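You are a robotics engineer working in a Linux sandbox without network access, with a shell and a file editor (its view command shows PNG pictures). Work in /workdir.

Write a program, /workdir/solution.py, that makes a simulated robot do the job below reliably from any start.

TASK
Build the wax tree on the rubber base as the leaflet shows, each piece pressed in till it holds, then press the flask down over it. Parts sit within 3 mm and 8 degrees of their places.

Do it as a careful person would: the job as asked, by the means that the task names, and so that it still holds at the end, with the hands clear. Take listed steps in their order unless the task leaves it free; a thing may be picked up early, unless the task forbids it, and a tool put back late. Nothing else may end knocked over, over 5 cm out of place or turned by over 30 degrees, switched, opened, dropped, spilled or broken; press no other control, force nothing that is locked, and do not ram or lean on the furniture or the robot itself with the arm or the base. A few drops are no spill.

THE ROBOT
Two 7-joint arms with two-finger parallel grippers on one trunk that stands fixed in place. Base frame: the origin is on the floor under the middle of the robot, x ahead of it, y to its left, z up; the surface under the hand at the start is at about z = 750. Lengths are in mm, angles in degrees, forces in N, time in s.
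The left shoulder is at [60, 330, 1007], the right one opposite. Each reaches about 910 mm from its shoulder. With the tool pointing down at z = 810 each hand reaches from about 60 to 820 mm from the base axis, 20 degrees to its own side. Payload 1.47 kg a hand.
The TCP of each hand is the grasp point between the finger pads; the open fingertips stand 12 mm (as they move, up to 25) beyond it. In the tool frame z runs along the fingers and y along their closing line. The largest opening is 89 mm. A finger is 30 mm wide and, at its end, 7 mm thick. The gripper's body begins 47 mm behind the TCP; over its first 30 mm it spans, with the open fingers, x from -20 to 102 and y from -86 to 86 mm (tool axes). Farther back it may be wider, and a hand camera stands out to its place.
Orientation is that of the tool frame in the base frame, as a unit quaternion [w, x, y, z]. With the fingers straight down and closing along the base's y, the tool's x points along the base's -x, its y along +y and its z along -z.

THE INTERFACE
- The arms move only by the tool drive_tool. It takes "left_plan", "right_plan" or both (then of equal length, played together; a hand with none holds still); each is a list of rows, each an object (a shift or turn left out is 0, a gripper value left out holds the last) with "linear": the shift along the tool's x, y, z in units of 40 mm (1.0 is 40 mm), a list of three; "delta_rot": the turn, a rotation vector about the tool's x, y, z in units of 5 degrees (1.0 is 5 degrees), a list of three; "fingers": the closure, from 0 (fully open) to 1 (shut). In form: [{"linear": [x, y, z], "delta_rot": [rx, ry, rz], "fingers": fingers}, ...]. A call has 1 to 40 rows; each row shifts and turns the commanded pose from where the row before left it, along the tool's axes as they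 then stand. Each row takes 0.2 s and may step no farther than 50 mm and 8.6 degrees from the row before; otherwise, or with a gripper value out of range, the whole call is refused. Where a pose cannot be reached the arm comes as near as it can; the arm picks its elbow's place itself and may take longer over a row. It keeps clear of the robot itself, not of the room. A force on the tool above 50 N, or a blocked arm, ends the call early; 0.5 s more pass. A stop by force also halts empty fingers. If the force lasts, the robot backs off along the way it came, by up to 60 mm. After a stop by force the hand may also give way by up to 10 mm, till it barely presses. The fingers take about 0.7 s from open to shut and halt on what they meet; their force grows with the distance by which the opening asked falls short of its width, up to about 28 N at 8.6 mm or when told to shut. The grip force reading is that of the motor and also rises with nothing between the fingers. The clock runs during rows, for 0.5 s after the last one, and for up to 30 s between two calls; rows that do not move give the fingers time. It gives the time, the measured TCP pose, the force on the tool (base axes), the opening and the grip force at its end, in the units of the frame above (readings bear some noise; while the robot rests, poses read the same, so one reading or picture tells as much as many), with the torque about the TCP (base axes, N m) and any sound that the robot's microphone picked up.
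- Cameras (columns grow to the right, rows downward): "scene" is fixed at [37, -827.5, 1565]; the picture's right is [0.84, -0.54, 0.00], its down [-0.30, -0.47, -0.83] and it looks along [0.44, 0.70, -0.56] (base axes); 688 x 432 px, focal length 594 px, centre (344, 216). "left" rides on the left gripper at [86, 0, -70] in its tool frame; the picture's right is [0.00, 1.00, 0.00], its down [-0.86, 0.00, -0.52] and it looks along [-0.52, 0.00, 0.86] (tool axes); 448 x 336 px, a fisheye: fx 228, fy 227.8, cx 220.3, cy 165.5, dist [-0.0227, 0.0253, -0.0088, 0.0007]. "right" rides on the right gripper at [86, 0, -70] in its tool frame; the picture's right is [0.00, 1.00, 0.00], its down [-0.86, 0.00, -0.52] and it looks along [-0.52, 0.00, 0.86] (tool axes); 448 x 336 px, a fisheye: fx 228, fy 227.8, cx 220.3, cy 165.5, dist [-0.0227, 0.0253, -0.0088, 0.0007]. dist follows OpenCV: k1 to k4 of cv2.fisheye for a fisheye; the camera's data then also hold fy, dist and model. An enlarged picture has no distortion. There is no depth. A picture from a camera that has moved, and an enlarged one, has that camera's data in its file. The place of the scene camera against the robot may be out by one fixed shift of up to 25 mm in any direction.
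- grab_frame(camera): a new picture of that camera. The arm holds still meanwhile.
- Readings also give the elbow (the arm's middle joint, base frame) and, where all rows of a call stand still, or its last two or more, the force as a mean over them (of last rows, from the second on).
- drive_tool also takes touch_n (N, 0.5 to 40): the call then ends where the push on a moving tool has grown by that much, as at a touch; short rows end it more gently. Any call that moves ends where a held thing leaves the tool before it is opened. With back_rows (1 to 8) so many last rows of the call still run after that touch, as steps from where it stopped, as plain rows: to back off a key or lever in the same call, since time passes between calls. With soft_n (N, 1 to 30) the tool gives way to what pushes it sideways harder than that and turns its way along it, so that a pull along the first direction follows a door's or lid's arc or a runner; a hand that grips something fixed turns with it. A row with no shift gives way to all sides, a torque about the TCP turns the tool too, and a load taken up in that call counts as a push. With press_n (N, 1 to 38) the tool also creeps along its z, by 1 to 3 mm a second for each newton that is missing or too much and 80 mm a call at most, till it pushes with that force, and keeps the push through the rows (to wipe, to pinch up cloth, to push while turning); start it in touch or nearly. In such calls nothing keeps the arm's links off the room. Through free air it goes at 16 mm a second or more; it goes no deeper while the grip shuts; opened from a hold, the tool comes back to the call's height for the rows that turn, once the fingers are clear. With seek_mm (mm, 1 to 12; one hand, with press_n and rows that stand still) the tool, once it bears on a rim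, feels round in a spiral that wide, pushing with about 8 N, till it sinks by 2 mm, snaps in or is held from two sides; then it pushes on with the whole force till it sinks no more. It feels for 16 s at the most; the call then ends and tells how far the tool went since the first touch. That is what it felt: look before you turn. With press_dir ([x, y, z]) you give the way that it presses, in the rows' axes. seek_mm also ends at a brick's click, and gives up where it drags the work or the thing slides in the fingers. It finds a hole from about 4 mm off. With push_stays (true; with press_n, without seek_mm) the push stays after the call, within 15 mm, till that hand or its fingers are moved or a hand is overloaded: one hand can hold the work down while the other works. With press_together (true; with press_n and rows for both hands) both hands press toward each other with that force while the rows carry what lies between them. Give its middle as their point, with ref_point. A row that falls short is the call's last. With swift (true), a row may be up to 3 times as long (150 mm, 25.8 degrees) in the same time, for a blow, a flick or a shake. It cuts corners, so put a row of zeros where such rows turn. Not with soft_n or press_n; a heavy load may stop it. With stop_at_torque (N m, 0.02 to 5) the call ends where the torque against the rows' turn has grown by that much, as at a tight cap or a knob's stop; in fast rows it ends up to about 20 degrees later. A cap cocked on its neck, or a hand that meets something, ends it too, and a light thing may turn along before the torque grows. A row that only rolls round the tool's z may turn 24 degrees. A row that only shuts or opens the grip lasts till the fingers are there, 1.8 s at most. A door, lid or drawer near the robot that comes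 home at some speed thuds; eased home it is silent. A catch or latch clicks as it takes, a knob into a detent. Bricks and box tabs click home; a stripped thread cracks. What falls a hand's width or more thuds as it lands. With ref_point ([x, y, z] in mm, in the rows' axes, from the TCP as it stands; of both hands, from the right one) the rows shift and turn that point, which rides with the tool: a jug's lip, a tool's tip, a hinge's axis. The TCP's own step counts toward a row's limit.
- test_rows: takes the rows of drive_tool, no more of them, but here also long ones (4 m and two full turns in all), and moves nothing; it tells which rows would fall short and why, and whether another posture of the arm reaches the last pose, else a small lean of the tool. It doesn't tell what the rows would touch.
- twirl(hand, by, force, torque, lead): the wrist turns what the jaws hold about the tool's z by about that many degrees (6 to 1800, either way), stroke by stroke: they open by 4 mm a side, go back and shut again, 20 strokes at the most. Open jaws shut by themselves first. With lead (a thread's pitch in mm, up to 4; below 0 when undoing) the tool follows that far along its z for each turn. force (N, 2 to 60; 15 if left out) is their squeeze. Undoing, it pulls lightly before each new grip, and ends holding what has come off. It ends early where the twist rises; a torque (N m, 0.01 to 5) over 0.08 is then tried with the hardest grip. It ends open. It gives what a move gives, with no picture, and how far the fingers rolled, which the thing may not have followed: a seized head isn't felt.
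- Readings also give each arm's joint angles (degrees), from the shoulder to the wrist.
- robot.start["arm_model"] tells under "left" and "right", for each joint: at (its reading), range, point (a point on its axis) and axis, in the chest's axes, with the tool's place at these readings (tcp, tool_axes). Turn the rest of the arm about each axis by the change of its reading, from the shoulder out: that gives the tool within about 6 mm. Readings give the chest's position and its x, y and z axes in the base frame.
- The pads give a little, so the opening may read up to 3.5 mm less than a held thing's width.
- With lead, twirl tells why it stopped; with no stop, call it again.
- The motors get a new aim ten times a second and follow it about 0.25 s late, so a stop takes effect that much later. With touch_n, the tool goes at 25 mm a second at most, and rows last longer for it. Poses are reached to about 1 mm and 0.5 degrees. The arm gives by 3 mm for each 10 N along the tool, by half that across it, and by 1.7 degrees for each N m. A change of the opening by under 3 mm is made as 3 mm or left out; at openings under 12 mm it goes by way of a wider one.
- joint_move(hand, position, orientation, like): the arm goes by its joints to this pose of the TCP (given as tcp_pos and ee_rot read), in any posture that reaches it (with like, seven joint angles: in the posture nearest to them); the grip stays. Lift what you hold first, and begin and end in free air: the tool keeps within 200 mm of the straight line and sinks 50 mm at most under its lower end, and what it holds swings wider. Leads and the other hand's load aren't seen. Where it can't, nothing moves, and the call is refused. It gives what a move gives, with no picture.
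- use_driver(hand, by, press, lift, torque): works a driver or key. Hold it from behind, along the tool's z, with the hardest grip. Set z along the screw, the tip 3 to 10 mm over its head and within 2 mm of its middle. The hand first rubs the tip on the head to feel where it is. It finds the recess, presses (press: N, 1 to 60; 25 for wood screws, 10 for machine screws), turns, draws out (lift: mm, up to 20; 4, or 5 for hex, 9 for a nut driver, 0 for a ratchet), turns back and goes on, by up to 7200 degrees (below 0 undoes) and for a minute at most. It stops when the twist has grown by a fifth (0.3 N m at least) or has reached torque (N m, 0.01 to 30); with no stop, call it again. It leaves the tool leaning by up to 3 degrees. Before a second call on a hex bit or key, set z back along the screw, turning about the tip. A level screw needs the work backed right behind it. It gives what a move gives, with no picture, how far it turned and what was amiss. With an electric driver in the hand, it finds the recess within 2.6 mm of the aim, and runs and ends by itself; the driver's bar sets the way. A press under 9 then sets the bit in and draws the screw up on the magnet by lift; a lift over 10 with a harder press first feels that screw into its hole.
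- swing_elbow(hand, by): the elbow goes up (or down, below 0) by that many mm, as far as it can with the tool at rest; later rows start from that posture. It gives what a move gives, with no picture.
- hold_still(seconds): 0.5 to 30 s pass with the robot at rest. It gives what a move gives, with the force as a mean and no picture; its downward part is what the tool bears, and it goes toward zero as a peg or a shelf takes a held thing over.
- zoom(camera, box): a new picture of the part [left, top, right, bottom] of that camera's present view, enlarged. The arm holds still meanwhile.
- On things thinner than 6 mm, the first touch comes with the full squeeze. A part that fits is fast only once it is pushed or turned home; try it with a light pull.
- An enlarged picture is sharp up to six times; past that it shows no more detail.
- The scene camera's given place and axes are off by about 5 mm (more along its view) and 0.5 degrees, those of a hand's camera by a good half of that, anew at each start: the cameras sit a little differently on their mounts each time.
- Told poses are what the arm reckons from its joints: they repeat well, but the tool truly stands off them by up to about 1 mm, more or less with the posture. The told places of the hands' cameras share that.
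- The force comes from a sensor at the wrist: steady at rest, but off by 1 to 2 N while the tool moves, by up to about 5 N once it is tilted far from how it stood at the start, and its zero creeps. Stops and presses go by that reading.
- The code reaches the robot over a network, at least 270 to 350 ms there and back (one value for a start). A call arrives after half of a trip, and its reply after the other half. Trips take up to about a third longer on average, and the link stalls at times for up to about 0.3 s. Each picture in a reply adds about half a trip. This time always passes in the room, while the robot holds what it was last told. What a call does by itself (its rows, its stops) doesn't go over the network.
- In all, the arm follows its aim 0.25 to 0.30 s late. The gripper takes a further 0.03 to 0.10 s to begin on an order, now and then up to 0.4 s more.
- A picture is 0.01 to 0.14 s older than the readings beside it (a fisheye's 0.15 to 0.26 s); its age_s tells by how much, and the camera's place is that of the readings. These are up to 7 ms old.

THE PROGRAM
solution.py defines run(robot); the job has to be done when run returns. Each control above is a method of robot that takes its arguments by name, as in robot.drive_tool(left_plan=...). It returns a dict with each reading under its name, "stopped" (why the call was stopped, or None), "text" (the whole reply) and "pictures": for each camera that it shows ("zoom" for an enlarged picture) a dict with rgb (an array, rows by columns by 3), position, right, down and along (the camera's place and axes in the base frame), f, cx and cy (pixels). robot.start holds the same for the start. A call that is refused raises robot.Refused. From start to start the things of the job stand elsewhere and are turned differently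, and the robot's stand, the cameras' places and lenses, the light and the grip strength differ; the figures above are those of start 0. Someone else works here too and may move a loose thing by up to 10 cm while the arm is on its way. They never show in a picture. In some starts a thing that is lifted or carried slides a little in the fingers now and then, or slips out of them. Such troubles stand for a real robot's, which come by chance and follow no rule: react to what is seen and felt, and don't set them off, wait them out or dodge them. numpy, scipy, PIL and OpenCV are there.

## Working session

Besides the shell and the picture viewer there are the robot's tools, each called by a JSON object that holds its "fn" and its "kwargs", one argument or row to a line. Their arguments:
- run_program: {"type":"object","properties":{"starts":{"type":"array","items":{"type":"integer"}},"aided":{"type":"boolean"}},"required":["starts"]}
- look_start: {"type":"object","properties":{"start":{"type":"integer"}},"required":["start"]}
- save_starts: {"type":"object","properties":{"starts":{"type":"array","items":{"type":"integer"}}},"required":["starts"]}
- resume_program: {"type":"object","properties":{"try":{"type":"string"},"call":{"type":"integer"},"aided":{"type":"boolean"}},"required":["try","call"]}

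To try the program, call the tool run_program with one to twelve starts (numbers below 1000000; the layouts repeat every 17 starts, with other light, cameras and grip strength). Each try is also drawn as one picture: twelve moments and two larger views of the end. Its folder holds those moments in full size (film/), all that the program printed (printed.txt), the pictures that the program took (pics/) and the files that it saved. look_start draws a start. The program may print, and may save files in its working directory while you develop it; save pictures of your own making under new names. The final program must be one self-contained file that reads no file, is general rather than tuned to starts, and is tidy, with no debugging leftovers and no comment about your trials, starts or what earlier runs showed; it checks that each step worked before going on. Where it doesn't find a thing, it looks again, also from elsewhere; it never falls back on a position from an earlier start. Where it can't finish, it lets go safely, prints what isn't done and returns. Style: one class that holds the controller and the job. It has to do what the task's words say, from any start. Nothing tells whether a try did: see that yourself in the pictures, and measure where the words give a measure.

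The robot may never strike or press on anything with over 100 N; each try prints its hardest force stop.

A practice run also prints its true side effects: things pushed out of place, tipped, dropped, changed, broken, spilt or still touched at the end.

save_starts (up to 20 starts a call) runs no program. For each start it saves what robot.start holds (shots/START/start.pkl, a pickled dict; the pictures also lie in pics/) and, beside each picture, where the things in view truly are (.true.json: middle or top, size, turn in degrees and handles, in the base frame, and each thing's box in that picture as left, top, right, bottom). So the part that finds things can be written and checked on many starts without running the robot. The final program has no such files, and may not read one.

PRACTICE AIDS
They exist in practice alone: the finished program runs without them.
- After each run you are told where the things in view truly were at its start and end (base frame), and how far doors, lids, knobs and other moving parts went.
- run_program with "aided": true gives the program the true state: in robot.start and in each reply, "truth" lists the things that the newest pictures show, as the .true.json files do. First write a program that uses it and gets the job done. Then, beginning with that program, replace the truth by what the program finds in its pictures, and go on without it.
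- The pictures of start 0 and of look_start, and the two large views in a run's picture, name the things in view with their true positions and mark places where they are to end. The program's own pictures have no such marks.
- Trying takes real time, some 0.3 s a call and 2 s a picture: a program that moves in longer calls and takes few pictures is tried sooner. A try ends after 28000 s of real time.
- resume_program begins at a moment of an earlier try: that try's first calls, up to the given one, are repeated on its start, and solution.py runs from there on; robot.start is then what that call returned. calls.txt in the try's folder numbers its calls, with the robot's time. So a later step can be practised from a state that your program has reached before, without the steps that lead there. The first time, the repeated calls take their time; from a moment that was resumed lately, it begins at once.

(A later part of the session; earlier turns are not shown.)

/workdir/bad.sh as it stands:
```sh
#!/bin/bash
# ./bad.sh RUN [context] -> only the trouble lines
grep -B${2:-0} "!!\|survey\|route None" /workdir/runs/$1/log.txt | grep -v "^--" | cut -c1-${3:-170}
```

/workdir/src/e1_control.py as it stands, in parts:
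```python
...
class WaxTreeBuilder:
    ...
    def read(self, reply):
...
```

{"fn": "run_program", "kwargs": {
  "starts": [40,42,43,44,45,46,47,48,49,50]
}}

```text
start 40: the program ran to its end; ended at 1915 s after 950 calls; force stops 0; side effects: none; picture: runs/046_start40/film.png
truly, at the start (base frame, mm): rubber sprue base middle [587.0, 128.0, 762.0], turned -172.0 degrees; wax stem middle [546.0, -152.0, 756.0], turned -39.0 degrees; red wax tier middle [613.0, 344.0, 792.0], turned 167.0 degrees; wax band middle [535.0, -26.0, 772.0], turned -90.0 degrees; wax band middle [575.0, -74.0, 772.0], turned -90.0 degrees; wax band middle [615.0, -26.0, 772.0], turned -90.0 degrees; wax band middle [655.0, -74.0, 772.0], turned -90.0 degrees; wax band middle [695.0, -26.0, 772.0], turned -90.0 degrees; yellow wax tier middle [485.0, 265.0, 773.0], turned -92.0 degrees; wax signet middle [558.0, -297.0, 753.0], turned 48.0 degrees; wax signet middle [483.0, 157.0, 753.0], turned 177.0 degrees; wax signet middle [756.0, 111.0, 753.0], turned 62.0 degrees; wax signet middle [705.0, 46.0, 753.0], turned 33.0 degrees; wax signet middle [583.0, 35.0, 753.0], turned 118.0 degrees; wax dome middle [702.0, 125.0, 754.0], turned -1.0 degrees; perforated flask middle [714.0, -164.0, 794.0], turned -98.0 degrees
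truly, at the end (base frame, mm): rubber sprue base middle [591.0, 125.0, 762.0], turned -172.0 degrees; wax stem middle [591.0, 125.0, 778.0], turned 56.0 degrees; red wax tier middle [589.0, 124.0, 816.0], turned 131.0 degrees; wax band middle [618.0, 127.0, 811.0], turned 93.0 degrees; wax band middle [601.0, 100.0, 811.0], turned 93.0 degrees; wax band middle [597.0, 152.0, 811.0], turned 96.0 degrees; wax band middle [571.0, 108.0, 811.0], turned 90.0 degrees; yellow wax tier middle [594.0, 125.0, 857.0], turned -85.0 degrees; wax signet middle [571.0, 108.0, 859.0], turned 93.0 degrees; wax signet middle [618.0, 128.0, 859.0], turned -83.0 degrees; wax signet middle [568.0, 139.0, 859.0], turned 95.0 degrees; wax signet middle [602.0, 100.0, 859.0], turned 93.0 degrees; wax signet middle [597.0, 152.0, 859.0], turned -83.0 degrees; wax dome middle [591.0, 125.0, 890.0], turned -85.0 degrees; perforated flask middle [591.0, 125.0, 833.0], turned -172.0 degrees; tier board middle [658.0, 295.0, 760.0], turned -101.0 degrees
The tree is built and the flask is pressed down over it.

start 42: the program ran to its end; ended at 1995 s after 966 calls; force stops 0; side effects: none; picture: runs/046_start42/film.png
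truly, at the start (base frame, mm): rubber sprue base middle [671.0, 95.0, 762.0], turned 27.0 degrees; wax stem middle [434.0, 183.0, 756.0], turned 104.0 degrees; red wax tier middle [515.0, 348.0, 785.0], turned -79.0 degrees; wax band middle [485.0, -26.0, 772.0], turned -90.0 degrees; wax band middle [525.0, -74.0, 772.0], turned -90.0 degrees; wax band middle [565.0, -26.0, 772.0], turned -90.0 degrees; wax band middle [605.0, -74.0, 772.0], turned -90.0 degrees; wax band middle [645.0, -26.0, 772.0], turned -90.0 degrees; yellow wax tier middle [620.0, 289.0, 787.0], turned 9.0 degrees; wax signet middle [782.0, -214.0, 753.0], turned -142.0 degrees; wax signet middle [465.0, 60.0, 753.0], turned -43.0 degrees; wax signet middle [769.0, -105.0, 753.0], turned -101.0 degrees; wax signet middle [567.0, 161.0, 753.0], turned 167.0 degrees; wax dome middle [479.0, 121.0, 754.0], turned 154.0 degrees; perforated flask middle [534.0, -254.0, 794.0], turned -97.0 degrees; white order box lid flap middle [590.0, -368.0, 751.0], turned to 0.0 degrees (shut 90.0, open 0.0)
truly, at the end (base frame, mm): rubber sprue base middle [675.0, 93.0, 762.0], turned 27.0 degrees; wax stem middle [675.0, 93.0, 778.0], turned 120.0 degrees; red wax tier middle [678.0, 93.0, 816.0], turned -94.0 degrees; wax band middle [702.0, 92.0, 811.0], turned -93.0 degrees; wax band middle [682.0, 67.0, 811.0], turned -95.0 degrees; wax band middle [685.0, 118.0, 811.0], turned 90.0 degrees; wax band middle [655.0, 111.0, 811.0], turned -91.0 degrees; yellow wax tier middle [673.0, 95.0, 857.0], turned 50.0 degrees; wax signet middle [655.0, 111.0, 859.0], turned 87.0 degrees; wax signet middle [702.0, 92.0, 859.0], turned 86.0 degrees; wax signet middle [682.0, 67.0, 859.0], turned 86.0 degrees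; wax signet middle [685.0, 119.0, 859.0], turned 87.0 degrees; wax signet middle [653.0, 79.0, 859.0], turned 86.0 degrees; wax dome middle [675.0, 93.0, 890.0], turned 86.0 degrees; perforated flask middle [675.0, 93.0, 833.0], turned 177.0 degrees; tier board middle [612.0, 265.0, 760.0], turned -98.0 degrees
truly, parts that move: white order box lid flap turns from 90 (shut) to 0 (open) degrees: 0 at the start, 0 to 0 on the way, 0 at the end; white order box left back ear turns from 90 (shut) to 0 (open) degrees: 0 at the start, 0 to 0 on the way, 0 at the end; white order box left lid wing turns from 90 (shut) to 0 (open) degrees: 0 at the start, 0 to 0 on the way, 0 at the end
The tree is built and the flask is pressed down over it.

start 43: the program ran to its end; ended at 1248 s after 530 calls; force stops 0; side effects: none; picture: runs/046_start43/film.png
truly, at the start (base frame, mm): rubber sprue base middle [594.0, 126.0, 762.0], turned -174.0 degrees; wax stem middle [562.0, 439.0, 756.0], turned 41.0 degrees; red wax tier middle [484.0, 392.0, 778.0], turned -76.0 degrees; wax band middle [435.0, 24.0, 772.0], turned -90.0 degrees; wax band middle [475.0, -24.0, 772.0], turned -90.0 degrees; wax band middle [515.0, 24.0, 772.0], turned -90.0 degrees; wax band middle [555.0, -24.0, 772.0], turned -90.0 degrees; wax band middle [595.0, 24.0, 772.0], turned -90.0 degrees; yellow wax tier middle [369.0, 254.0, 773.0], turned 136.0 degrees; wax signet middle [431.0, 112.0, 753.0], turned 8.0 degrees; wax signet middle [498.0, 209.0, 753.0], turned -9.0 degrees; wax signet middle [708.0, 164.0, 753.0], turned 55.0 degrees; wax signet middle [411.0, 177.0, 753.0], turned 18.0 degrees; wax signet middle [712.0, -22.0, 753.0], turned 155.0 degrees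; wax dome middle [500.0, -224.0, 754.0], turned 80.0 degrees; perforated flask middle [489.0, -117.0, 794.0], turned -112.0 degrees
truly, at the end (base frame, mm): rubber sprue base middle [610.0, 145.0, 762.0], turned -170.0 degrees; wax stem middle [631.0, 174.0, 765.0], turned -126.0 degrees; red wax tier middle [484.0, 392.0, 778.0], turned -76.0 degrees; wax band middle [435.0, 24.0, 772.0], turned -90.0 degrees; wax band middle [475.0, -24.0, 772.0], turned -90.0 degrees; wax band middle [515.0, 24.0, 772.0], turned -90.0 degrees; wax band middle [555.0, -24.0, 772.0], turned -90.0 degrees; wax band middle [595.0, 24.0, 772.0], turned -90.0 degrees; yellow wax tier middle [369.0, 254.0, 773.0], turned 136.0 degrees; wax signet middle [431.0, 112.0, 753.0], turned 8.0 degrees; wax signet middle [498.0, 209.0, 753.0], turned -9.0 degrees; wax signet middle [708.0, 164.0, 753.0], turned 55.0 degrees; wax signet middle [411.0, 177.0, 753.0], turned 18.0 degrees; wax dome middle [500.0, -224.0, 754.0], turned 80.0 degrees; perforated flask middle [489.0, -117.0, 794.0], turned -112.0 degrees; tier board middle [535.0, 310.0, 760.0], turned -90.0 degrees

start 44: the program ran to its end; ended at 2376 s after 1129 calls; force stops 0; side effects: none; picture: runs/046_start44/film.png
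truly, at the start (base frame, mm): rubber sprue base middle [717.0, 85.0, 762.0], turned -90.0 degrees; wax stem middle [679.0, 208.0, 756.0], turned 143.0 degrees; red wax tier middle [537.0, 385.0, 784.0], turned -81.0 degrees; wax band middle [584.0, -31.0, 772.0], turned -83.0 degrees; wax band middle [630.0, -74.0, 772.0], turned -83.0 degrees; wax band middle [664.0, -22.0, 772.0], turned -83.0 degrees; wax band middle [709.0, -65.0, 772.0], turned -83.0 degrees; wax band middle [743.0, -12.0, 772.0], turned -83.0 degrees; yellow wax tier middle [746.0, 351.0, 782.0], turned -121.0 degrees; wax signet middle [767.0, 198.0, 753.0], turned 47.0 degrees; wax signet middle [742.0, -129.0, 753.0], turned 97.0 degrees; wax signet middle [805.0, -293.0, 753.0], turned 98.0 degrees; wax signet middle [596.0, 188.0, 753.0], turned -139.0 degrees; wax signet middle [510.0, -161.0, 753.0], turned 73.0 degrees; wax dome middle [831.0, 75.0, 754.0], turned 177.0 degrees; perforated flask middle [637.0, -248.0, 794.0], turned -125.0 degrees
truly, at the end (base frame, mm): rubber sprue base middle [720.0, 85.0, 762.0], turned -88.0 degrees; wax stem middle [720.0, 85.0, 778.0], turned 113.0 degrees; red wax tier middle [723.0, 86.0, 816.0], turned -65.0 degrees; wax band middle [745.0, 96.0, 811.0], turned 117.0 degrees; wax band middle [739.0, 65.0, 811.0], turned -66.0 degrees; wax band middle [717.0, 112.0, 811.0], turned 120.0 degrees; wax band middle [694.0, 90.0, 811.0], turned -66.0 degrees; wax band middle [707.0, 61.0, 811.0], turned -67.0 degrees; yellow wax tier middle [722.0, 83.0, 857.0], turned -137.0 degrees; wax signet middle [739.0, 65.0, 859.0], turned 116.0 degrees; wax signet middle [694.0, 90.0, 859.0], turned 114.0 degrees; wax signet middle [707.0, 61.0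, 859.0], turned 113.0 degrees; wax signet middle [745.0, 96.0, 859.0], turned -66.0 degrees; wax signet middle [717.0, 112.0, 859.0], turned -64.0 degrees; wax dome middle [809.0, 102.0, 765.0], turned -148.0 degrees; perforated flask middle [637.0, -248.0, 794.0], turned -125.0 degrees

start 45: the program ran to its end; ended at 2180 s after 1063 calls; force stops 0; side effects: none; picture: runs/046_start45/film.png
truly, at the start (base frame, mm): rubber sprue base middle [564.0, 230.0, 762.0], turned -82.0 degrees; wax stem middle [313.0, 459.0, 756.0], turned 10.0 degrees; red wax tier middle [324.0, 191.0, 778.0], turned -166.0 degrees; wax band middle [385.0, 74.0, 772.0], turned -90.0 degrees; wax band middle [425.0, 26.0, 772.0], turned -90.0 degrees; wax band middle [465.0, 74.0, 772.0], turned -90.0 degrees; wax band middle [505.0, 26.0, 772.0], turned -90.0 degrees; wax band middle [545.0, 74.0, 772.0], turned -90.0 degrees; yellow wax tier middle [406.0, 145.0, 773.0], turned -7.0 degrees; wax signet middle [308.0, 58.0, 753.0], turned -153.0 degrees; wax signet middle [529.0, -36.0, 753.0], turned 12.0 degrees; wax signet middle [367.0, -97.0, 753.0], turned 2.0 degrees; wax signet middle [451.0, 231.0, 753.0], turned -169.0 degrees; wax signet middle [446.0, -101.0, 753.0], turned 161.0 degrees; wax dome middle [603.0, 118.0, 754.0], turned 156.0 degrees; perforated flask middle [626.0, -149.0, 794.0], turned -81.0 degrees
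truly, at the end (base frame, mm): rubber sprue base middle [568.0, 232.0, 762.0], turned -83.0 degrees; wax stem middle [568.0, 232.0, 778.0], turned 140.0 degrees; red wax tier middle [566.0, 231.0, 816.0], turned 132.0 degrees; wax band middle [548.0, 214.0, 811.0], turned 93.0 degrees; wax band middle [544.0, 246.0, 811.0], turned -83.0 degrees; wax band middle [573.0, 259.0, 811.0], turned 97.0 degrees; wax band middle [579.0, 208.0, 811.0], turned 95.0 degrees; wax band middle [594.0, 235.0, 811.0], turned 96.0 degrees; yellow wax tier middle [565.0, 234.0, 857.0], turned 60.0 degrees; wax signet middle [579.0, 208.0, 859.0], turned 95.0 degrees; wax signet middle [594.0, 235.0, 859.0], turned -84.0 degrees; wax signet middle [548.0, 214.0, 859.0], turned 95.0 degrees; wax signet middle [573.0, 259.0, 859.0], turned 98.0 degrees; wax signet middle [544.0, 246.0, 859.0], turned 95.0 degrees; wax dome middle [568.0, 232.0, 890.0], turned 96.0 degrees; perforated flask middle [568.0, 232.0, 833.0], turned -171.0 degrees
The tree is built and the flask is pressed down over it.

start 46: the program ran to its end; ended at 1746 s after 878 calls; force stops 0; side effects: none; picture: runs/046_start46/film.png
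truly, at the start (base frame, mm): rubber sprue base middle [623.0, 89.0, 762.0], turned -28.0 degrees; wax stem middle [492.0, 370.0, 756.0], turned -167.0 degrees; red wax tier middle [582.0, 210.0, 786.0], turned -160.0 degrees; wax band middle [435.0, -26.0, 772.0], turned -90.0 degrees; wax band middle [475.0, -74.0, 772.0], turned -90.0 degrees; wax band middle [515.0, -26.0, 772.0], turned -90.0 degrees; wax band middle [555.0, -74.0, 772.0], turned -90.0 degrees; wax band middle [595.0, -26.0, 772.0], turned -90.0 degrees; yellow wax tier middle [383.0, 338.0, 773.0], turned -109.0 degrees; wax signet middle [465.0, 106.0, 753.0], turned 44.0 degrees; wax signet middle [381.0, 172.0, 753.0], turned 12.0 degrees; wax signet middle [492.0, 51.0, 753.0], turned 96.0 degrees; wax signet middle [471.0, -147.0, 753.0], turned -94.0 degrees; wax signet middle [390.0, 60.0, 753.0], turned -93.0 degrees; wax dome middle [395.0, 120.0, 754.0], turned 176.0 degrees; perforated flask middle [659.0, -226.0, 794.0], turned -128.0 degrees
truly, at the end (base frame, mm): 
The tree is built and the flask is pressed down over it.

start 47: the program ran to its end; ended at 1939 s after 943 calls; force stops 0; side effects: none; picture: runs/046_start47/film.png
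truly, at the start (base frame, mm): rubber sprue base middle [655.0, 221.0, 762.0], turned 94.0 degrees; wax stem middle [684.0, 131.0, 756.0], turned 131.0 degrees; red wax tier middle [623.0, 387.0, 792.0], turned -10.0 degrees; wax band middle [535.0, 74.0, 772.0], turned -90.0 degrees; wax band middle [575.0, 26.0, 772.0], turned -90.0 degrees; wax band middle [615.0, 74.0, 772.0], turned -90.0 degrees; wax band middle [655.0, 26.0, 772.0], turned -90.0 degrees; wax band middle [695.0, 74.0, 772.0], turned -90.0 degrees; yellow wax tier middle [739.0, 353.0, 780.0], turned 55.0 degrees; wax signet middle [556.0, 175.0, 753.0], turned 124.0 degrees; wax signet middle [702.0, -142.0, 753.0], turned 1.0 degrees; wax signet middle [702.0, -47.0, 753.0], turned 170.0 degrees; wax signet middle [748.0, 201.0, 753.0], turned 84.0 degrees; wax signet middle [469.0, 117.0, 753.0], turned 120.0 degrees; wax dome middle [501.0, 233.0, 754.0], turned 6.0 degrees; perforated flask middle [545.0, -95.0, 794.0], turned 33.0 degrees
truly, at the end (base frame, mm): rubber sprue base middle [658.0, 218.0, 762.0], turned 96.0 degrees; red wax tier middle [659.0, 220.0, 816.0], turned -19.0 degrees; wax band middle [685.0, 218.0, 811.0], turned -90.0 degrees; wax band middle [667.0, 243.0, 811.0], turned 90.0 degrees; wax band middle [666.0, 192.0, 811.0], turned -93.0 degrees; wax band middle [637.0, 234.0, 811.0], turned 92.0 degrees; wax band middle [636.0, 202.0, 811.0], turned 87.0 degrees; yellow wax tier middle [656.0, 219.0, 857.0], turned 54.0 degrees; wax signet middle [667.0, 244.0, 859.0], turned 91.0 degrees; wax signet middle [637.0, 202.0, 859.0], turned 88.0 degrees; wax signet middle [667.0, 192.0, 859.0], turned -89.0 degrees; wax signet middle [637.0, 234.0, 859.0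], turned 92.0 degrees; wax signet middle [685.0, 218.0, 859.0], turned 90.0 degrees; wax dome middle [658.0, 218.0, 890.0], turned 90.0 degrees; perforated flask middle [658.0, 218.0, 833.0], turned 179.0 degrees; tier board middle [614.0, 409.0, 760.0], turned -115.0 degrees
The tree is built and the flask is pressed down over it.

start 48: the program ran to its end; ended at 1773 s after 875 calls; force stops 0; side effects: none; picture: runs/046_start48/film.png
truly, at the start (base frame, mm): rubber sprue base middle [648.0, 147.0, 762.0], turned -90.0 degrees; wax stem middle [734.0, 234.0, 756.0], turned 75.0 degrees; red wax tier middle [631.0, 419.0, 785.0], turned -75.0 degrees; wax band middle [480.0, 53.0, 772.0], turned -91.0 degrees; wax band middle [519.0, 4.0, 772.0], turned -91.0 degrees; wax band middle [560.0, 51.0, 772.0], turned -91.0 degrees; wax band middle [599.0, 3.0, 772.0], turned -91.0 degrees; wax band middle [640.0, 50.0, 772.0], turned -91.0 degrees; yellow wax tier middle [479.0, 178.0, 773.0], turned 131.0 degrees; wax signet middle [407.0, 14.0, 753.0], turned 65.0 degrees; wax signet middle [399.0, 137.0, 753.0], turned 81.0 degrees; wax signet middle [708.0, -105.0, 753.0], turned 169.0 degrees; wax signet middle [552.0, -95.0, 755.0], turned 140.0 degrees; wax signet middle [646.0, -76.0, 753.0], turned 57.0 degrees; wax dome middle [683.0, 286.0, 754.0], turned -65.0 degrees; perforated flask middle [503.0, -168.0, 794.0], turned 141.0 degrees
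truly, at the end (base frame, mm): rubber sprue base middle [655.0, 145.0, 762.0], turned -89.0 degrees; wax stem middle [655.0, 145.0, 778.0], turned 100.0 degrees; red wax tier middle [657.0, 145.0, 816.0], turned -84.0 degrees; wax band middle [681.0, 148.0, 811.0], turned 97.0 degrees; wax band middle [666.0, 120.0, 811.0], turned 95.0 degrees; wax band middle [660.0, 171.0, 811.0], turned 100.0 degrees; wax band middle [631.0, 158.0, 811.0], turned -83.0 degrees; wax band middle [635.0, 127.0, 811.0], turned 91.0 degrees; yellow wax tier middle [653.0, 143.0, 857.0], turned 132.0 degrees; wax signet middle [660.0, 171.0, 859.0], turned 97.0 degrees; wax signet middle [682.0, 148.0, 859.0], turned -84.0 degrees; wax signet middle [635.0, 127.0, 859.0], turned 94.0 degrees; wax signet middle [666.0, 120.0, 859.0], turned 96.0 degrees; wax signet middle [631.0, 158.0, 859.0], turned 98.0 degrees; wax dome middle [655.0, 145.0, 890.0], turned 96.0 degrees; perforated flask middle [655.0, 145.0, 833.0], turned -88.0 degrees
The tree is built and the flask is pressed down over it.

start 49: the program ran to its end; ended at 2406 s after 1130 calls; force stops 0; side effects: none; picture: runs/046_start49/film.png
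truly, at the start (base frame, mm): rubber sprue base middle [377.0, 83.0, 762.0], turned -158.0 degrees; wax stem middle [662.0, 105.0, 756.0], turned 82.0 degrees; red wax tier middle [504.0, 150.0, 778.0], turned -93.0 degrees; wax band middle [353.0, -25.0, 772.0], turned -90.0 degrees; wax band middle [393.0, -73.0, 772.0], turned -90.0 degrees; wax band middle [433.0, -25.0, 772.0], turned -90.0 degrees; wax band middle [473.0, -73.0, 772.0], turned -90.0 degrees; wax band middle [513.0, -25.0, 772.0], turned -90.0 degrees; yellow wax tier middle [310.0, 267.0, 773.0], turned -31.0 degrees; wax signet middle [376.0, -188.0, 753.0], turned 30.0 degrees; wax signet middle [514.0, 64.0, 753.0], turned -56.0 degrees; wax signet middle [461.0, -178.0, 753.0], turned 86.0 degrees; wax signet middle [640.0, -19.0, 753.0], turned -141.0 degrees; wax signet middle [603.0, 178.0, 753.0], turned 108.0 degrees; wax dome middle [642.0, 245.0, 754.0], turned 89.0 degrees; perforated flask middle [605.0, -233.0, 794.0], turned 24.0 degrees
truly, at the end (base frame, mm): rubber sprue base middle [381.0, 81.0, 762.0], turned -157.0 degrees; wax stem middle [381.0, 81.0, 778.0], turned -79.0 degrees; red wax tier middle [384.0, 81.0, 816.0], turned -92.0 degrees; wax band middle [360.0, 97.0, 811.0], turned -91.0 degrees; wax band middle [359.0, 66.0, 811.0], turned -94.0 degrees; wax band middle [390.0, 106.0, 811.0], turned 92.0 degrees; wax band middle [389.0, 55.0, 811.0], turned -92.0 degrees; wax band middle [408.0, 80.0, 811.0], turned 88.0 degrees; yellow wax tier middle [379.0, 83.0, 857.0], turned 52.0 degrees; wax signet middle [360.0, 98.0, 859.0], turned 88.0 degrees; wax signet middle [408.0, 80.0, 859.0], turned 89.0 degrees; wax signet middle [359.0, 66.0, 859.0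], turned 87.0 degrees; wax signet middle [389.0, 55.0, 859.0], turned -92.0 degrees; wax signet middle [390.0, 106.0, 859.0], turned -90.0 degrees; wax dome middle [381.0, 81.0, 890.0], turned -94.0 degrees; perforated flask middle [381.0, 81.0, 833.0], turned -174.0 degrees
The tree is built and the flask is pressed down over it.

start 50: the program ran to its end; ended at 1889 s after 962 calls; force stops 0; side effects: none; picture: runs/046_start50/film.png
truly, at the start (base frame, mm): rubber sprue base middle [602.0, 124.0, 762.0], turned -171.0 degrees; wax stem middle [417.0, 192.0, 756.0], turned 114.0 degrees; red wax tier middle [555.0, 377.0, 784.0], turned 114.0 degrees; wax band middle [485.0, -26.0, 772.0], turned -90.0 degrees; wax band middle [525.0, -74.0, 772.0], turned -90.0 degrees; wax band middle [565.0, -26.0, 772.0], turned -90.0 degrees; wax band middle [605.0, -74.0, 772.0], turned -90.0 degrees; wax band middle [645.0, -26.0, 772.0], turned -90.0 degrees; yellow wax tier middle [594.0, 230.0, 781.0], turned -168.0 degrees; wax signet middle [450.0, -141.0, 753.0], turned 166.0 degrees; wax signet middle [423.0, 101.0, 753.0], turned 4.0 degrees; wax signet middle [420.0, 0.0, 753.0], turned -20.0 degrees; wax signet middle [494.0, 81.0, 753.0], turned -21.0 degrees; wax signet middle [478.0, 204.0, 753.0], turned 92.0 degrees; wax dome middle [573.0, -137.0, 754.0], turned -165.0 degrees; perforated flask middle [694.0, -229.0, 794.0], turned 30.0 degrees
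truly, at the end (base frame, mm): 
The tree is built and the flask is pressed down over it.
```

```bash
cd /workdir; for s in 40 42 45 46 47 48 49 50; do echo == $s; ./bad.sh 046_start$s 0 130 | grep -v "REFUSED\|^\[3[0-9] .*survey" | head -20; done; echo == 43; ./bad.sh 046_start43 0 130 | head -20;  echo == 44; ./bad.sh 046_start44 0 130 | grep -v REFUSED | head -40
```

```text
== 40
[341 658]  pick !! False l [649.2 -69.2 842.2] o12.5 F[-0.6 -0.2  0.7] (6s)
[341 658] move !! False l [649.2 -69.2 842.2] o12.5 F[-0.6 -0.2  0.7] (6s)
[650 1286]   GRIP !! lost m0.22 [0. 0. 0. 0. 0. 0.]
[650 1286]  insert !! False l [549.4 131.9 894.5] o8.8 F[-1.4 -1.  -2.3] (10s)
[650 1286]  lift !! False l [549.4 131.9 894.5] o8.8 F[-1.4 -1.  -2.3] (0s)
[650 1286] move !! False l [549.4 131.9 894.5] o8.8 F[-1.4 -1.  -2.3] (24s)
[805 1622]   !! stopped drive_tool stopped in row 5 (left hand): the held thing left the tool; the commanded pose is now the measu
[805 1622]  insert !! False l [677.8 125.8 914. ] o0.0 F[-0.9  0.3  0.4] (1s)
[805 1622]  lift !! False l [677.8 125.8 914. ] o0.0 F[-0.9  0.3  0.4] (0s)
[805 1622] move !! False l [677.8 125.8 914. ] o0.0 F[-0.9  0.3  0.4] (14s)
== 42
[80 164]   sits !! False l [671.8 119.2 797.2] o12.8 F[ 0.7  2.7 -0.4] tip[-0.1 -0.5 62.2] (0s)
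[80 164]  insert !! False l [671.8 119.2 797.2] o12.8 F[ 0.7  2.7 -0.4] (22s)
[712 1438]   sits !! False r [632.5 116.7 869.8] o19.8 F[-1.   0.   0.9] tip[-21.9  15.3 100.3] (0s)
[712 1438]  insert !! False r [632.5 116.7 869.8] o19.8 F[-1.   0.   0.9] (95s)
== 45
[57 126]  pick !! False l [302.6 457.2 792.6] o19.1 F[-0.4 -0.3 -0.2] (7s)
[57 126] move !! False l [302.6 457.2 792.6] o19.1 F[-0.4 -0.3 -0.2] (7s)
[78 170]   !! stopped joint_move stopped (left hand): the held thing left the tool; the commanded pose is now the measured one
[78 170]  insert !! False l [ 443.3  340.3 1009.7] o0.0 F[ 1.  -0.5 -1. ] (2s)
[78 170]  lift !! False l [ 443.3  340.3 1009.7] o0.0 F[ 1.  -0.5 -1. ] (0s)
[78 170] move !! False l [ 443.3  340.3 1009.7] o0.0 F[ 1.  -0.5 -1. ] (12s)
[110 220] survey None missing 0 wall 634 front 611 (76s)
[172 383]   sits !! False l [569.7 209.  796.9] o12.8 F[-0.2  0.3 -1.1] tip[-4.8 16.5 16.5] (0s)
[172 383]  insert !! False l [569.7 209.  796.9] o12.8 F[-0.2  0.3 -1.1] (20s)
[184 407]  insert !! False l [568.2 215.5 835.4] o12.8 F[ 0.5  0.  -0.2] (17s)
[202 442]   sits !! False l [569.8 208.9 797.1] o12.8 F[-0.1  0.6 -1.2] tip[-4.8 16.4 17.2] (0s)
[202 442]  insert !! False l [569.8 208.9 797.1] o12.8 F[-0.1  0.6 -1.2] (15s)
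[204 446] move !! False l [569.5 209.  822. ] o12.8 F[-0.2  0.7 -1.3] (74s)
[248 550]   sits !! False l [569.2 209.5 796.9] o12.8 F[ 0.2  0.3 -2.1] tip[ 0.   0.1 64.2] (0s)
[248 550]  insert !! False l [569.2 209.5 796.9] o12.8 F[ 0.2  0.3 -2.1] (17s)
[263 577]   sits !! False l [552.3 212.1 796. ] o12.8 F[-0.8 -0.4  0.1] tip[-0.4 -0.2 62.5] (0s)
[263 577]  insert !! False l [552.3 212.1 796. ] o12.8 F[-0.8 -0.4  0.1] (14s)
[1053 2164]   !! stopped drive_tool stopped in row 4 (left hand): the held thing left the tool; the commanded pose is now the meas
== 46
[56 118]  pick !! False l [526.4 378.1 818. ] o19.2 F[-0.1 -0.2  0. ] (7s)
[56 118] move !! False l [526.4 378.1 818. ] o19.2 F[-0.1 -0.2  0. ] (7s)
[862 1723]   !! stopped drive_tool stopped in row 2 (left hand): the held thing left the tool; the commanded pose is now the measu
== 47
[168 343]  press None l [662.8 222.2 842.5] o12.8 F[-3.4  4.8 32. ] tip[ 8.7  2.1 38.7] !! no snap (4s)
[171 347] move !! False l [655.4 220.1 847.9] o16.8 F[ 0.1  0.8 -0.5] (49s)
[611 1207]   GRIP !! lost m0.08 [0. 0. 0. 0. 0. 0.]
[611 1207]  insert !! False r [662.5 171.6 896.2] o8.8 F[ 2.9 -1.4 -0.3] (16s)
[611 1207]  lift !! False r [662.5 171.6 896.2] o8.8 F[ 2.9 -1.4 -0.3] (0s)
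[611 1207] move !! False r [662.5 171.6 896.2] o8.8 F[ 2.9 -1.4 -0.3] (34s)
[933 1923]   !! stopped drive_tool stopped in row 4 (left hand): the held thing left the tool; the commanded pose is now the measu
== 48
== 49
[1 2]  !! stopped joint_move stopped (left hand): the arm was blocked; the commanded pose is now the measured one
[2 4]  !! stopped joint_move stopped (left hand): the arm was blocked; the commanded pose is now the measured one
[78 168]   sits !! False l [377.2  59.3 798.5] o12.9 F[-0.1 -0.2  0.5] tip[ 0.1  0.1 63.5] (0s)
[78 168]  insert !! False l [377.2  59.3 798.5] o12.9 F[-0.1 -0.2  0.5] (25s)
[447 893]   GRIP !! lost m0.05 [0. 0. 0. 0. 0. 0.]
[447 893]  insert !! False l [427.2  89.5 895.1] o8.7 F[-0.2 -0.4 -1.1] (13s)
[447 893]  lift !! False l [427.2  89.5 895.1] o8.7 F[-0.2 -0.4 -1.1] (0s)
[447 893] move !! False l [427.2  89.5 895.1] o8.7 F[-0.2 -0.4 -1.1] (25s)
[500 1015]   GRIP !! lost m0.00 [0. 0. 0. 0. 0. 0.]
[500 1015]  insert !! False l [426.1  92.2 895.9] o8.4 F[ 0.1 -0.5 -1.3] (15s)
[500 1015]  lift !! False l [426.1  92.2 895.9] o8.4 F[ 0.1 -0.5 -1.3] (0s)
[500 1015] move !! False l [426.1  92.2 895.9] o8.4 F[ 0.1 -0.5 -1.3] (27s)
[545 1101] survey None missing 0 wall 538 front 671 (109s)
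[804 1692]   GRIP !! lost m0.07 [0. 0. 0. 0. 0. 0.]
[804 1692]  insert !! False l [342.4  89.  896.4] o8.1 F[ 0.5 -0.3  0.3] (19s)
[804 1692]  lift !! False l [342.4  89.  896.4] o8.1 F[ 0.5 -0.3  0.3] (0s)
[804 1692] move !! False l [342.4  89.  896.4] o8.1 F[ 0.5 -0.3  0.3] (35s)
[1120 2390]   !! stopped drive_tool stopped in row 3 (left hand): the held thing left the tool; the commanded pose is now the meas
== 50
[73 152]   sits !! False l [596.5 100.8 798.1] o12.8 F[ 0.9 -0.1  0.2] tip[-0.4 -2.2 67.4] (0s)
[73 152]  insert !! False l [596.5 100.8 798.1] o12.8 F[ 0.9 -0.1  0.2] (16s)
[88 178]   sits !! False l [596.6 100.7 798. ] o12.8 F[0.6 0.2 0.1] tip[-0.6 -2.2 66.9] (0s)
[88 178]  insert !! False l [596.6 100.7 798. ] o12.8 F[0.6 0.2 0.1] (15s)
[103 204]   sits !! False l [596.8 100.6 797.6] o12.8 F[1.1 0.  0.1] tip[-0.4 -1.6 65.6] (0s)
[103 204]  insert !! False l [596.8 100.6 797.6] o12.8 F[1.1 0.  0.1] (16s)
[120 232]   sits !! False l [596.5 101.  797.3] o12.8 F[ 0.9 -0.2 -0.2] tip[-0.6 -1.4 64.8] (0s)
[120 232]  insert !! False l [596.5 101.  797.3] o12.8 F[ 0.9 -0.2 -0.2] (18s)
[122 235] move !! False l [596.7 101.2 821.8] o12.8 F[ 0.9 -0.1  0.1] (85s)
[166 334]   sits !! False l [596.6 100.7 797.2] o12.8 F[ 0.7  0.3 -0.4] tip[-0.3 -1.9 66.1] (0s)
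[166 334]  insert !! False l [596.6 100.7 797.2] o12.8 F[ 0.7  0.3 -0.4] (19s)
[181 359]   sits !! False l [591.  103.2 795.9] o12.8 F[ 0.6 -0.2  0.1] tip[-0.9 -0.7 64.4] (0s)
[181 359]  insert !! False l [591.  103.2 795.9] o12.8 F[ 0.6 -0.2  0.1] (14s)
[951 1874]   !! stopped drive_tool stopped in row 4 (left hand): the held thing left the tool; the commanded pose is now the measu
== 43
[38 58] survey None missing 0 wall 588 front 713 (178s)
[91 196]   !! stopped drive_tool stopped in row 5 (left hand): the held thing left the tool; the commanded pose is now the measure
[91 196]  insert !! False l [605.1 145.6 911.3] o0.0 F[-0.3 -0.2 -0.9] (5s)
[91 196]  lift !! False l [605.1 145.6 911.3] o0.0 F[-0.3 -0.2 -0.9] (0s)
[91 196] move !! False l [605.1 145.6 911.3] o0.0 F[-0.3 -0.2 -0.9] (16s)
[132 297]  pick !! False l [631.9 176.9 824.6] o47.3 F[ 0.2  0.  -0.1] (7s)
[132 297] move !! False l [631.9 176.9 824.6] o47.3 F[ 0.2  0.  -0.1] (7s)
[194 423] survey None missing 0 wall 588 front 713 (155s)
[206 480]  pick !! False l [633.3 177.4 824.5] o47.3 F[ 0.4  0.  -0.3] (6s)
[206 480] move !! False l [633.3 177.4 824.5] o47.3 F[ 0.4  0.  -0.3] (6s)
[219 508]  pick !! False l [633.4 177.5 824.6] o47.3 F[ 0.4  0.3 -0.2] (6s)
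[219 508] move !! False l [633.4 177.5 824.6] o47.3 F[ 0.4  0.3 -0.2] (6s)
[248 555] survey None missing 0 wall 588 front 713 (61s)
[261 615]  pick !! False l [636.9 182.5 824.4] o47.3 F[ 0.3 -0.1 -0.2] (6s)
[261 615] move !! False l [636.9 182.5 824.4] o47.3 F[ 0.3 -0.1 -0.2] (6s)
[276 651]  pick !! False r [624.1 163.6 822.9] o46.9 F[0.3 0.6 0.3] (7s)
[276 651] move !! False r [624.1 163.6 822.9] o46.9 F[0.3 0.6 0.3] (7s)
[303 692] survey None missing 0 wall 588 front 713 (60s)
[314 748]  pick !! False l [633.7 178.1 824.2] o47.3 F[ 0.2  0.1 -0.1] (6s)
[314 748] move !! False l [633.7 178.1 824.2] o47.3 F[ 0.2  0.1 -0.1] (6s)
== 44
[38 56] survey None missing 0 wall 540 front 854 (167s)
[99 208]   sits !! False l [699.1  73.1 797.1] o12.9 F[ 0.  -0.3  0. ] tip[-1.8 -0.3 65.4] (0s)
[99 208]  insert !! False l [699.1  73.1 797.1] o12.9 F[ 0.  -0.3  0. ] (17s)
[859 1744] route None dome (13s)
[863 1758] route None dome (13s)
[892 1808] survey None missing 0 wall 540 front 855 (76s)
[895 1836] route None dome (13s)
[929 1894] survey None missing 0 wall 540 front 854 (52s)
[932 1922] route None dome (6s)
[936 1933] route None dome (8s)
[970 1991] survey None missing 0 wall 538 front 855 (50s)
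[975 2024] route None dome (7s)
[980 2040] route None dome (5s)
[1014 2097] survey None missing 0 wall 540 front 854 (49s)
[1018 2128] route None dome (6s)
[1022 2143] route None dome (5s)
[1051 2191] survey None missing 0 wall 540 front 855 (40s)
[1054 2218] route None dome (5s)
[1058 2229] route None dome (6s)
[1089 2282] survey None missing 0 wall 540 front 855 (40s)
[1093 2311] route None dome (5s)
[1098 2324] route None dome (4s)
[1129 2376] survey None missing 0 wall 540 front 854 (39s)
[1129 2376] !! ERROR snags
```

```bash
cd /workdir; cat > /tmp/a.py <<'E'
import re,glob
n=0
for f in sorted(glob.glob('runs/0[2-9][0-9]_*/log.txt')):
    L=open(f).read().split('\n')
    if len(L)<300: continue
    n+=1; kind=None; tp=0; ev=[]
    for i,l in enumerate(L):
        m=re.search(r'route  (\w+)( tier)? (\w+)',l)
        if m: kind=m.group(1)+' '+m.group(3)
        if ' pick True' in l: tp=int(l.split(']')[0].split()[1])
        if 'held thing left' in l and 'flask' not in kind:
            print(f[5:-8],l.split(']')[0],kind,'dt',int(l.split(']')[0].split()[1])-tp,'joint' if 'joint_move' in l else 'drive',L[i+1][10:80])
print(n)
E
python3 /tmp/a.py; f(){ awk -F'[][ ]' -v a=$2 -v b=$3 '$2>=a && $2<=b' runs/$1/log.txt | cut -c1-190; }; f 046_start43 70 132; f 046_start44 815 863
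```

```text
024_start5 [594 1069 signet seat dt 1 drive   lift !! False l [ 444.6 -118.9  782.6] o0.0 F[0.3 0.1 0.2] (0s)
025_start17 [656 1261 yellow home dt 4 drive    heard: thud  [('heard', 'thud')]
025_start19 [615 1180 band home dt 140 drive   pick !! False l [ 605.5 -117.3  795.2] o0.0 F[1.  0.1 0. ] (5s)
028_start20 [950 1866 dome table dt 10 joint   set_down !! False l [548.7 224.8 980.7] o0.0 F[-0.1 -0.2  0.2] (5s)
029_start24 [144 272 red home dt 5 drive   heard: thud  [('heard', 'thud')]
029_start26 [693 1338 signet seat dt 8 joint    heard: thud  [('heard', 'thud')]
029_start27 [677 1324 signet home dt 60 drive    heard: thud  [('heard', 'thud')]
046_start40 [805 1622 dome seat dt 4 drive   insert !! False l [677.8 125.8 914. ] o0.0 F[-0.9  0.3  0.4] (1s)
046_start45 [78 170 stem seat dt 8 joint  heard: thud  [('heard', 'thud')]
37
[73 157] locate  stem [484.8 142.3 756.3] tilt 90 s0.89 m0.97 (4s)
[73 157] route  stem seat 1 grasps left room 3.5 2.9 ease 18 z[-0.4 -0.7 -0.5] take[ 34  17   0 133 -58  37 -53] put[  -2   56    4   71   44   88 -135] (2s)
[79 174]   fit sight_thing | m0.99 n117 s116 -0.6 -2.0 0.6 0.1 0.7 -0.2
[81 177]   fit sight_thing | m0.99 n102 s100 -0.3 -0.1 0.2 0.3 -0.3 -0.1
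[83 183]    touch row 11
[83 183]   lower True l [475.6 132.8 778.9] o19.6 F[ 0.1 -0.1  0.7] (1s)
[84 184]  pick True l [475.6 132.8 778.9] o12.8 F[ 0.2 -0.3  0. ] (9s)
[86 187]   fit examine | m0.99 n69 s68 -0.5 -0.0 -0.6 0.3 0.1 0.6
[86 187]  lift True l [475.5 132.6 803.5] o12.8 F[ 0.1 -0.2 -0.1] (2s)
[91 196]   !! stopped drive_tool stopped in row 5 (left hand): the held thing left the tool; the commanded pose is now the measured one
[91 196]   heard: thud  [('heard', 'thud')]
[91 196]  insert !! False l [605.1 145.6 911.3] o0.0 F[-0.3 -0.2 -0.9] (5s)
[91 196]  lift !! False l [605.1 145.6 911.3] o0.0 F[-0.3 -0.2 -0.9] (0s)
[91 196] move !! False l [605.1 145.6 911.3] o0.0 F[-0.3 -0.2 -0.9] (16s)
[93 199] recover None l [617.9 167.4 927.2] o16.7 F[-0.4 -0.2 -0.7] (1s)
[93 199] === part 1 stem
[98 207] locate  stem [613.5 123.7 756.3] tilt 90 s0.63 m0.51 (4s)
[98 207] route  stem drag left [-6.4 99.8  0. ] (2s)
[104 226]    touch row 16
[104 226]   lower True l [615.9 134.5 799.6] o0.0 F[ 0.1 -0.6  0.2] (2s)
[106 233]  drag True l [609.1 236.  829.3] o0.0 F[-0.4  0.  -0.8] (8s)
[106 233] move True l [609.1 236.  829.3] o0.0 F[-0.4  0.  -0.8] (8s)
[106 233] === part 1 stem
[111 241] locate  stem [616.2 149.7 756.3] tilt 89 s0.71 m0.68 (4s)
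[111 241] route  stem drag left [20.  34.6  0. ] (3s)
[117 261]    touch row 23
[117 261]   lower True l [621.2 148.2 794.7] o0.0 F[-0.7 -0.4  1. ] (2s)
[119 266]  drag True l [641.4 184.  824.7] o0.0 F[ 0.1 -0.2 -0.4] (8s)
[119 266] move True l [641.4 184.  824.7] o0.0 F[ 0.1 -0.2 -0.4] (8s)
[119 266] === part 1 stem
[124 275] locate  stem [630.  172.4 756.3] tilt 89 s0.75 m0.72 (4s)
[124 275] route  stem table None end_grasps left room 3.5 6.0 ease 25 z[ 0.  0. -1.] take[14 37  0 97  0 45 69] put[ 22  17   0 130   0  32 108] (3s)
[130 292]   fit sight_thing | m0.69 n191 s101 -0.6 0.7 7.7 -1.3 -1.3 0.4
[131 295]   touch row 8 
[132 297]  pick !! False l [631.9 176.9 824.6] o47.3 F[ 0.2  0.  -0.1] (7s)
[132 297] move !! False l [631.9 176.9 824.6] o47.3 F[ 0.2  0.  -0.1] (7s)
[132 297] recover None l [631.9 176.9 824.6] o47.3 F[ 0.2  0.  -0.1] (0s)
[815 1638]   lower False r [689.3  48.4 868.8] o20.5 F[ 1.3 -1.  -1. ] tip[-22.3 -15.6  92.9] (2s)
[817 1638]   fit sight_up | m0.77 n2531 s1751 -0.2 -0.1 -0.3 -0.0 0.0 -0.0 | m0.89 n366 s306 0.2 0.1 -0.2 -0.1 0.1 -0.1
[817 1638]   sits True r [689.4  48.4 868.8] o20.5 F[ 1.3 -1.  -1. ] tip[-22.  -15.9  93.3] (0s)
[817 1638]  insert True r [689.4  48.4 868.8] o20.5 F[ 1.3 -1.  -1. ] (49s)
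[820 1645]  fit sight_thing | m0.91 n1134 s980 0.1 -0.6 -0.4 -0.0 -0.0 0.1 | m0.98 n170 s166 0.1 -0.3 -0.1 -0.3 0.2 0.2
[820 1645] move True r [666.2  29.  870.6] o24.7 F[ 1.1 -0.5 -0.8] (66s)
[820 1645] === part 13 signet
[820 1645]  still_seated True  (0s)
[820 1645] locate  signet [706.6  61.8 859.5] tilt 0 s0.00 m0.98 (0s)
[820 1645] route  signet home 13 grasps left room 1.4 3.1 ease 25 z[ 0.1 -0.2 -1. ] take[ 21  38   0  78   5  48 -19] put[ 19  42   0  71  13  56 -54] (1s)
[831 1671]   fit sight_thing | m0.95 n1172 s1076 0.5 0.8 0.3 -0.0 -0.3 0.3 | m0.93 n115 s103 -0.4 1.0 0.1 -0.1 0.7 1.2
[833 1675]   fit sight_thing | m0.93 n1017 s909 -0.2 0.1 0.2 -0.0 -0.2 0.1 | m0.98 n116 s113 0.4 0.1 -0.1 0.1 -0.4 0.0
[835 1679]  pick True l [705.4  63.5 895.4] o9.1 F[-0.1 -0.8 -0.8] (13s)
[836 1681]  twist True l [706.4  63.7 895.5] o9.1 F[-0.2 -0.5 -0.6] (1s)
[837 1684]   heard: snap 15.0 [('heard', 'snap')]
[837 1684]  press None l [707.6  59.  892.5] o9.1 F[-2.4 -1.9 14.7] tip[-20.6 -20.6  88.8] (2s)
[840 1687]  fit sight_thing | m0.95 n965 s898 -0.3 -0.5 0.2 -0.1 -0.2 3.1 | m0.97 n116 s112 0.4 -1.0 -0.1 1.3 1.1 1.4
[840 1687] move True l [701.6  69.1 906.9] o13.7 F[ 0.  -0.7  0.1] (20s)
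[840 1687] === part 14 dome
[845 1695] locate  dome [832.3  75.9 754.6] tilt 80 s0.94 m1.00 (4s)
[845 1695] route  dome drag left [-127.3  127.3    0. ] (20s)
[851 1726]    touch row 29
[851 1726]   lower True l [828.1  90.3 782.7] o0.0 F[ 0.7 -0.6  0.4] (2s)
[853 1736]  drag True l [698.2 218.5 814.1] o0.0 F[-0.1 -0.2 -0.3] (13s)
[853 1736] move True l [698.2 218.5 814.1] o0.0 F[-0.1 -0.2 -0.3] (13s)
[853 1736] === part 14 dome
[859 1744] locate  dome [812.   97.9 758. ] tilt 68 s0.65 m0.78 (7s)
[859 1744] route None dome (13s)
[859 1744] === part 14 dome
[863 1758] locate  dome [807.7 101.7 758.4] tilt 66 s0.67 m0.76 (7s)
[863 1758] route None dome (13s)
```

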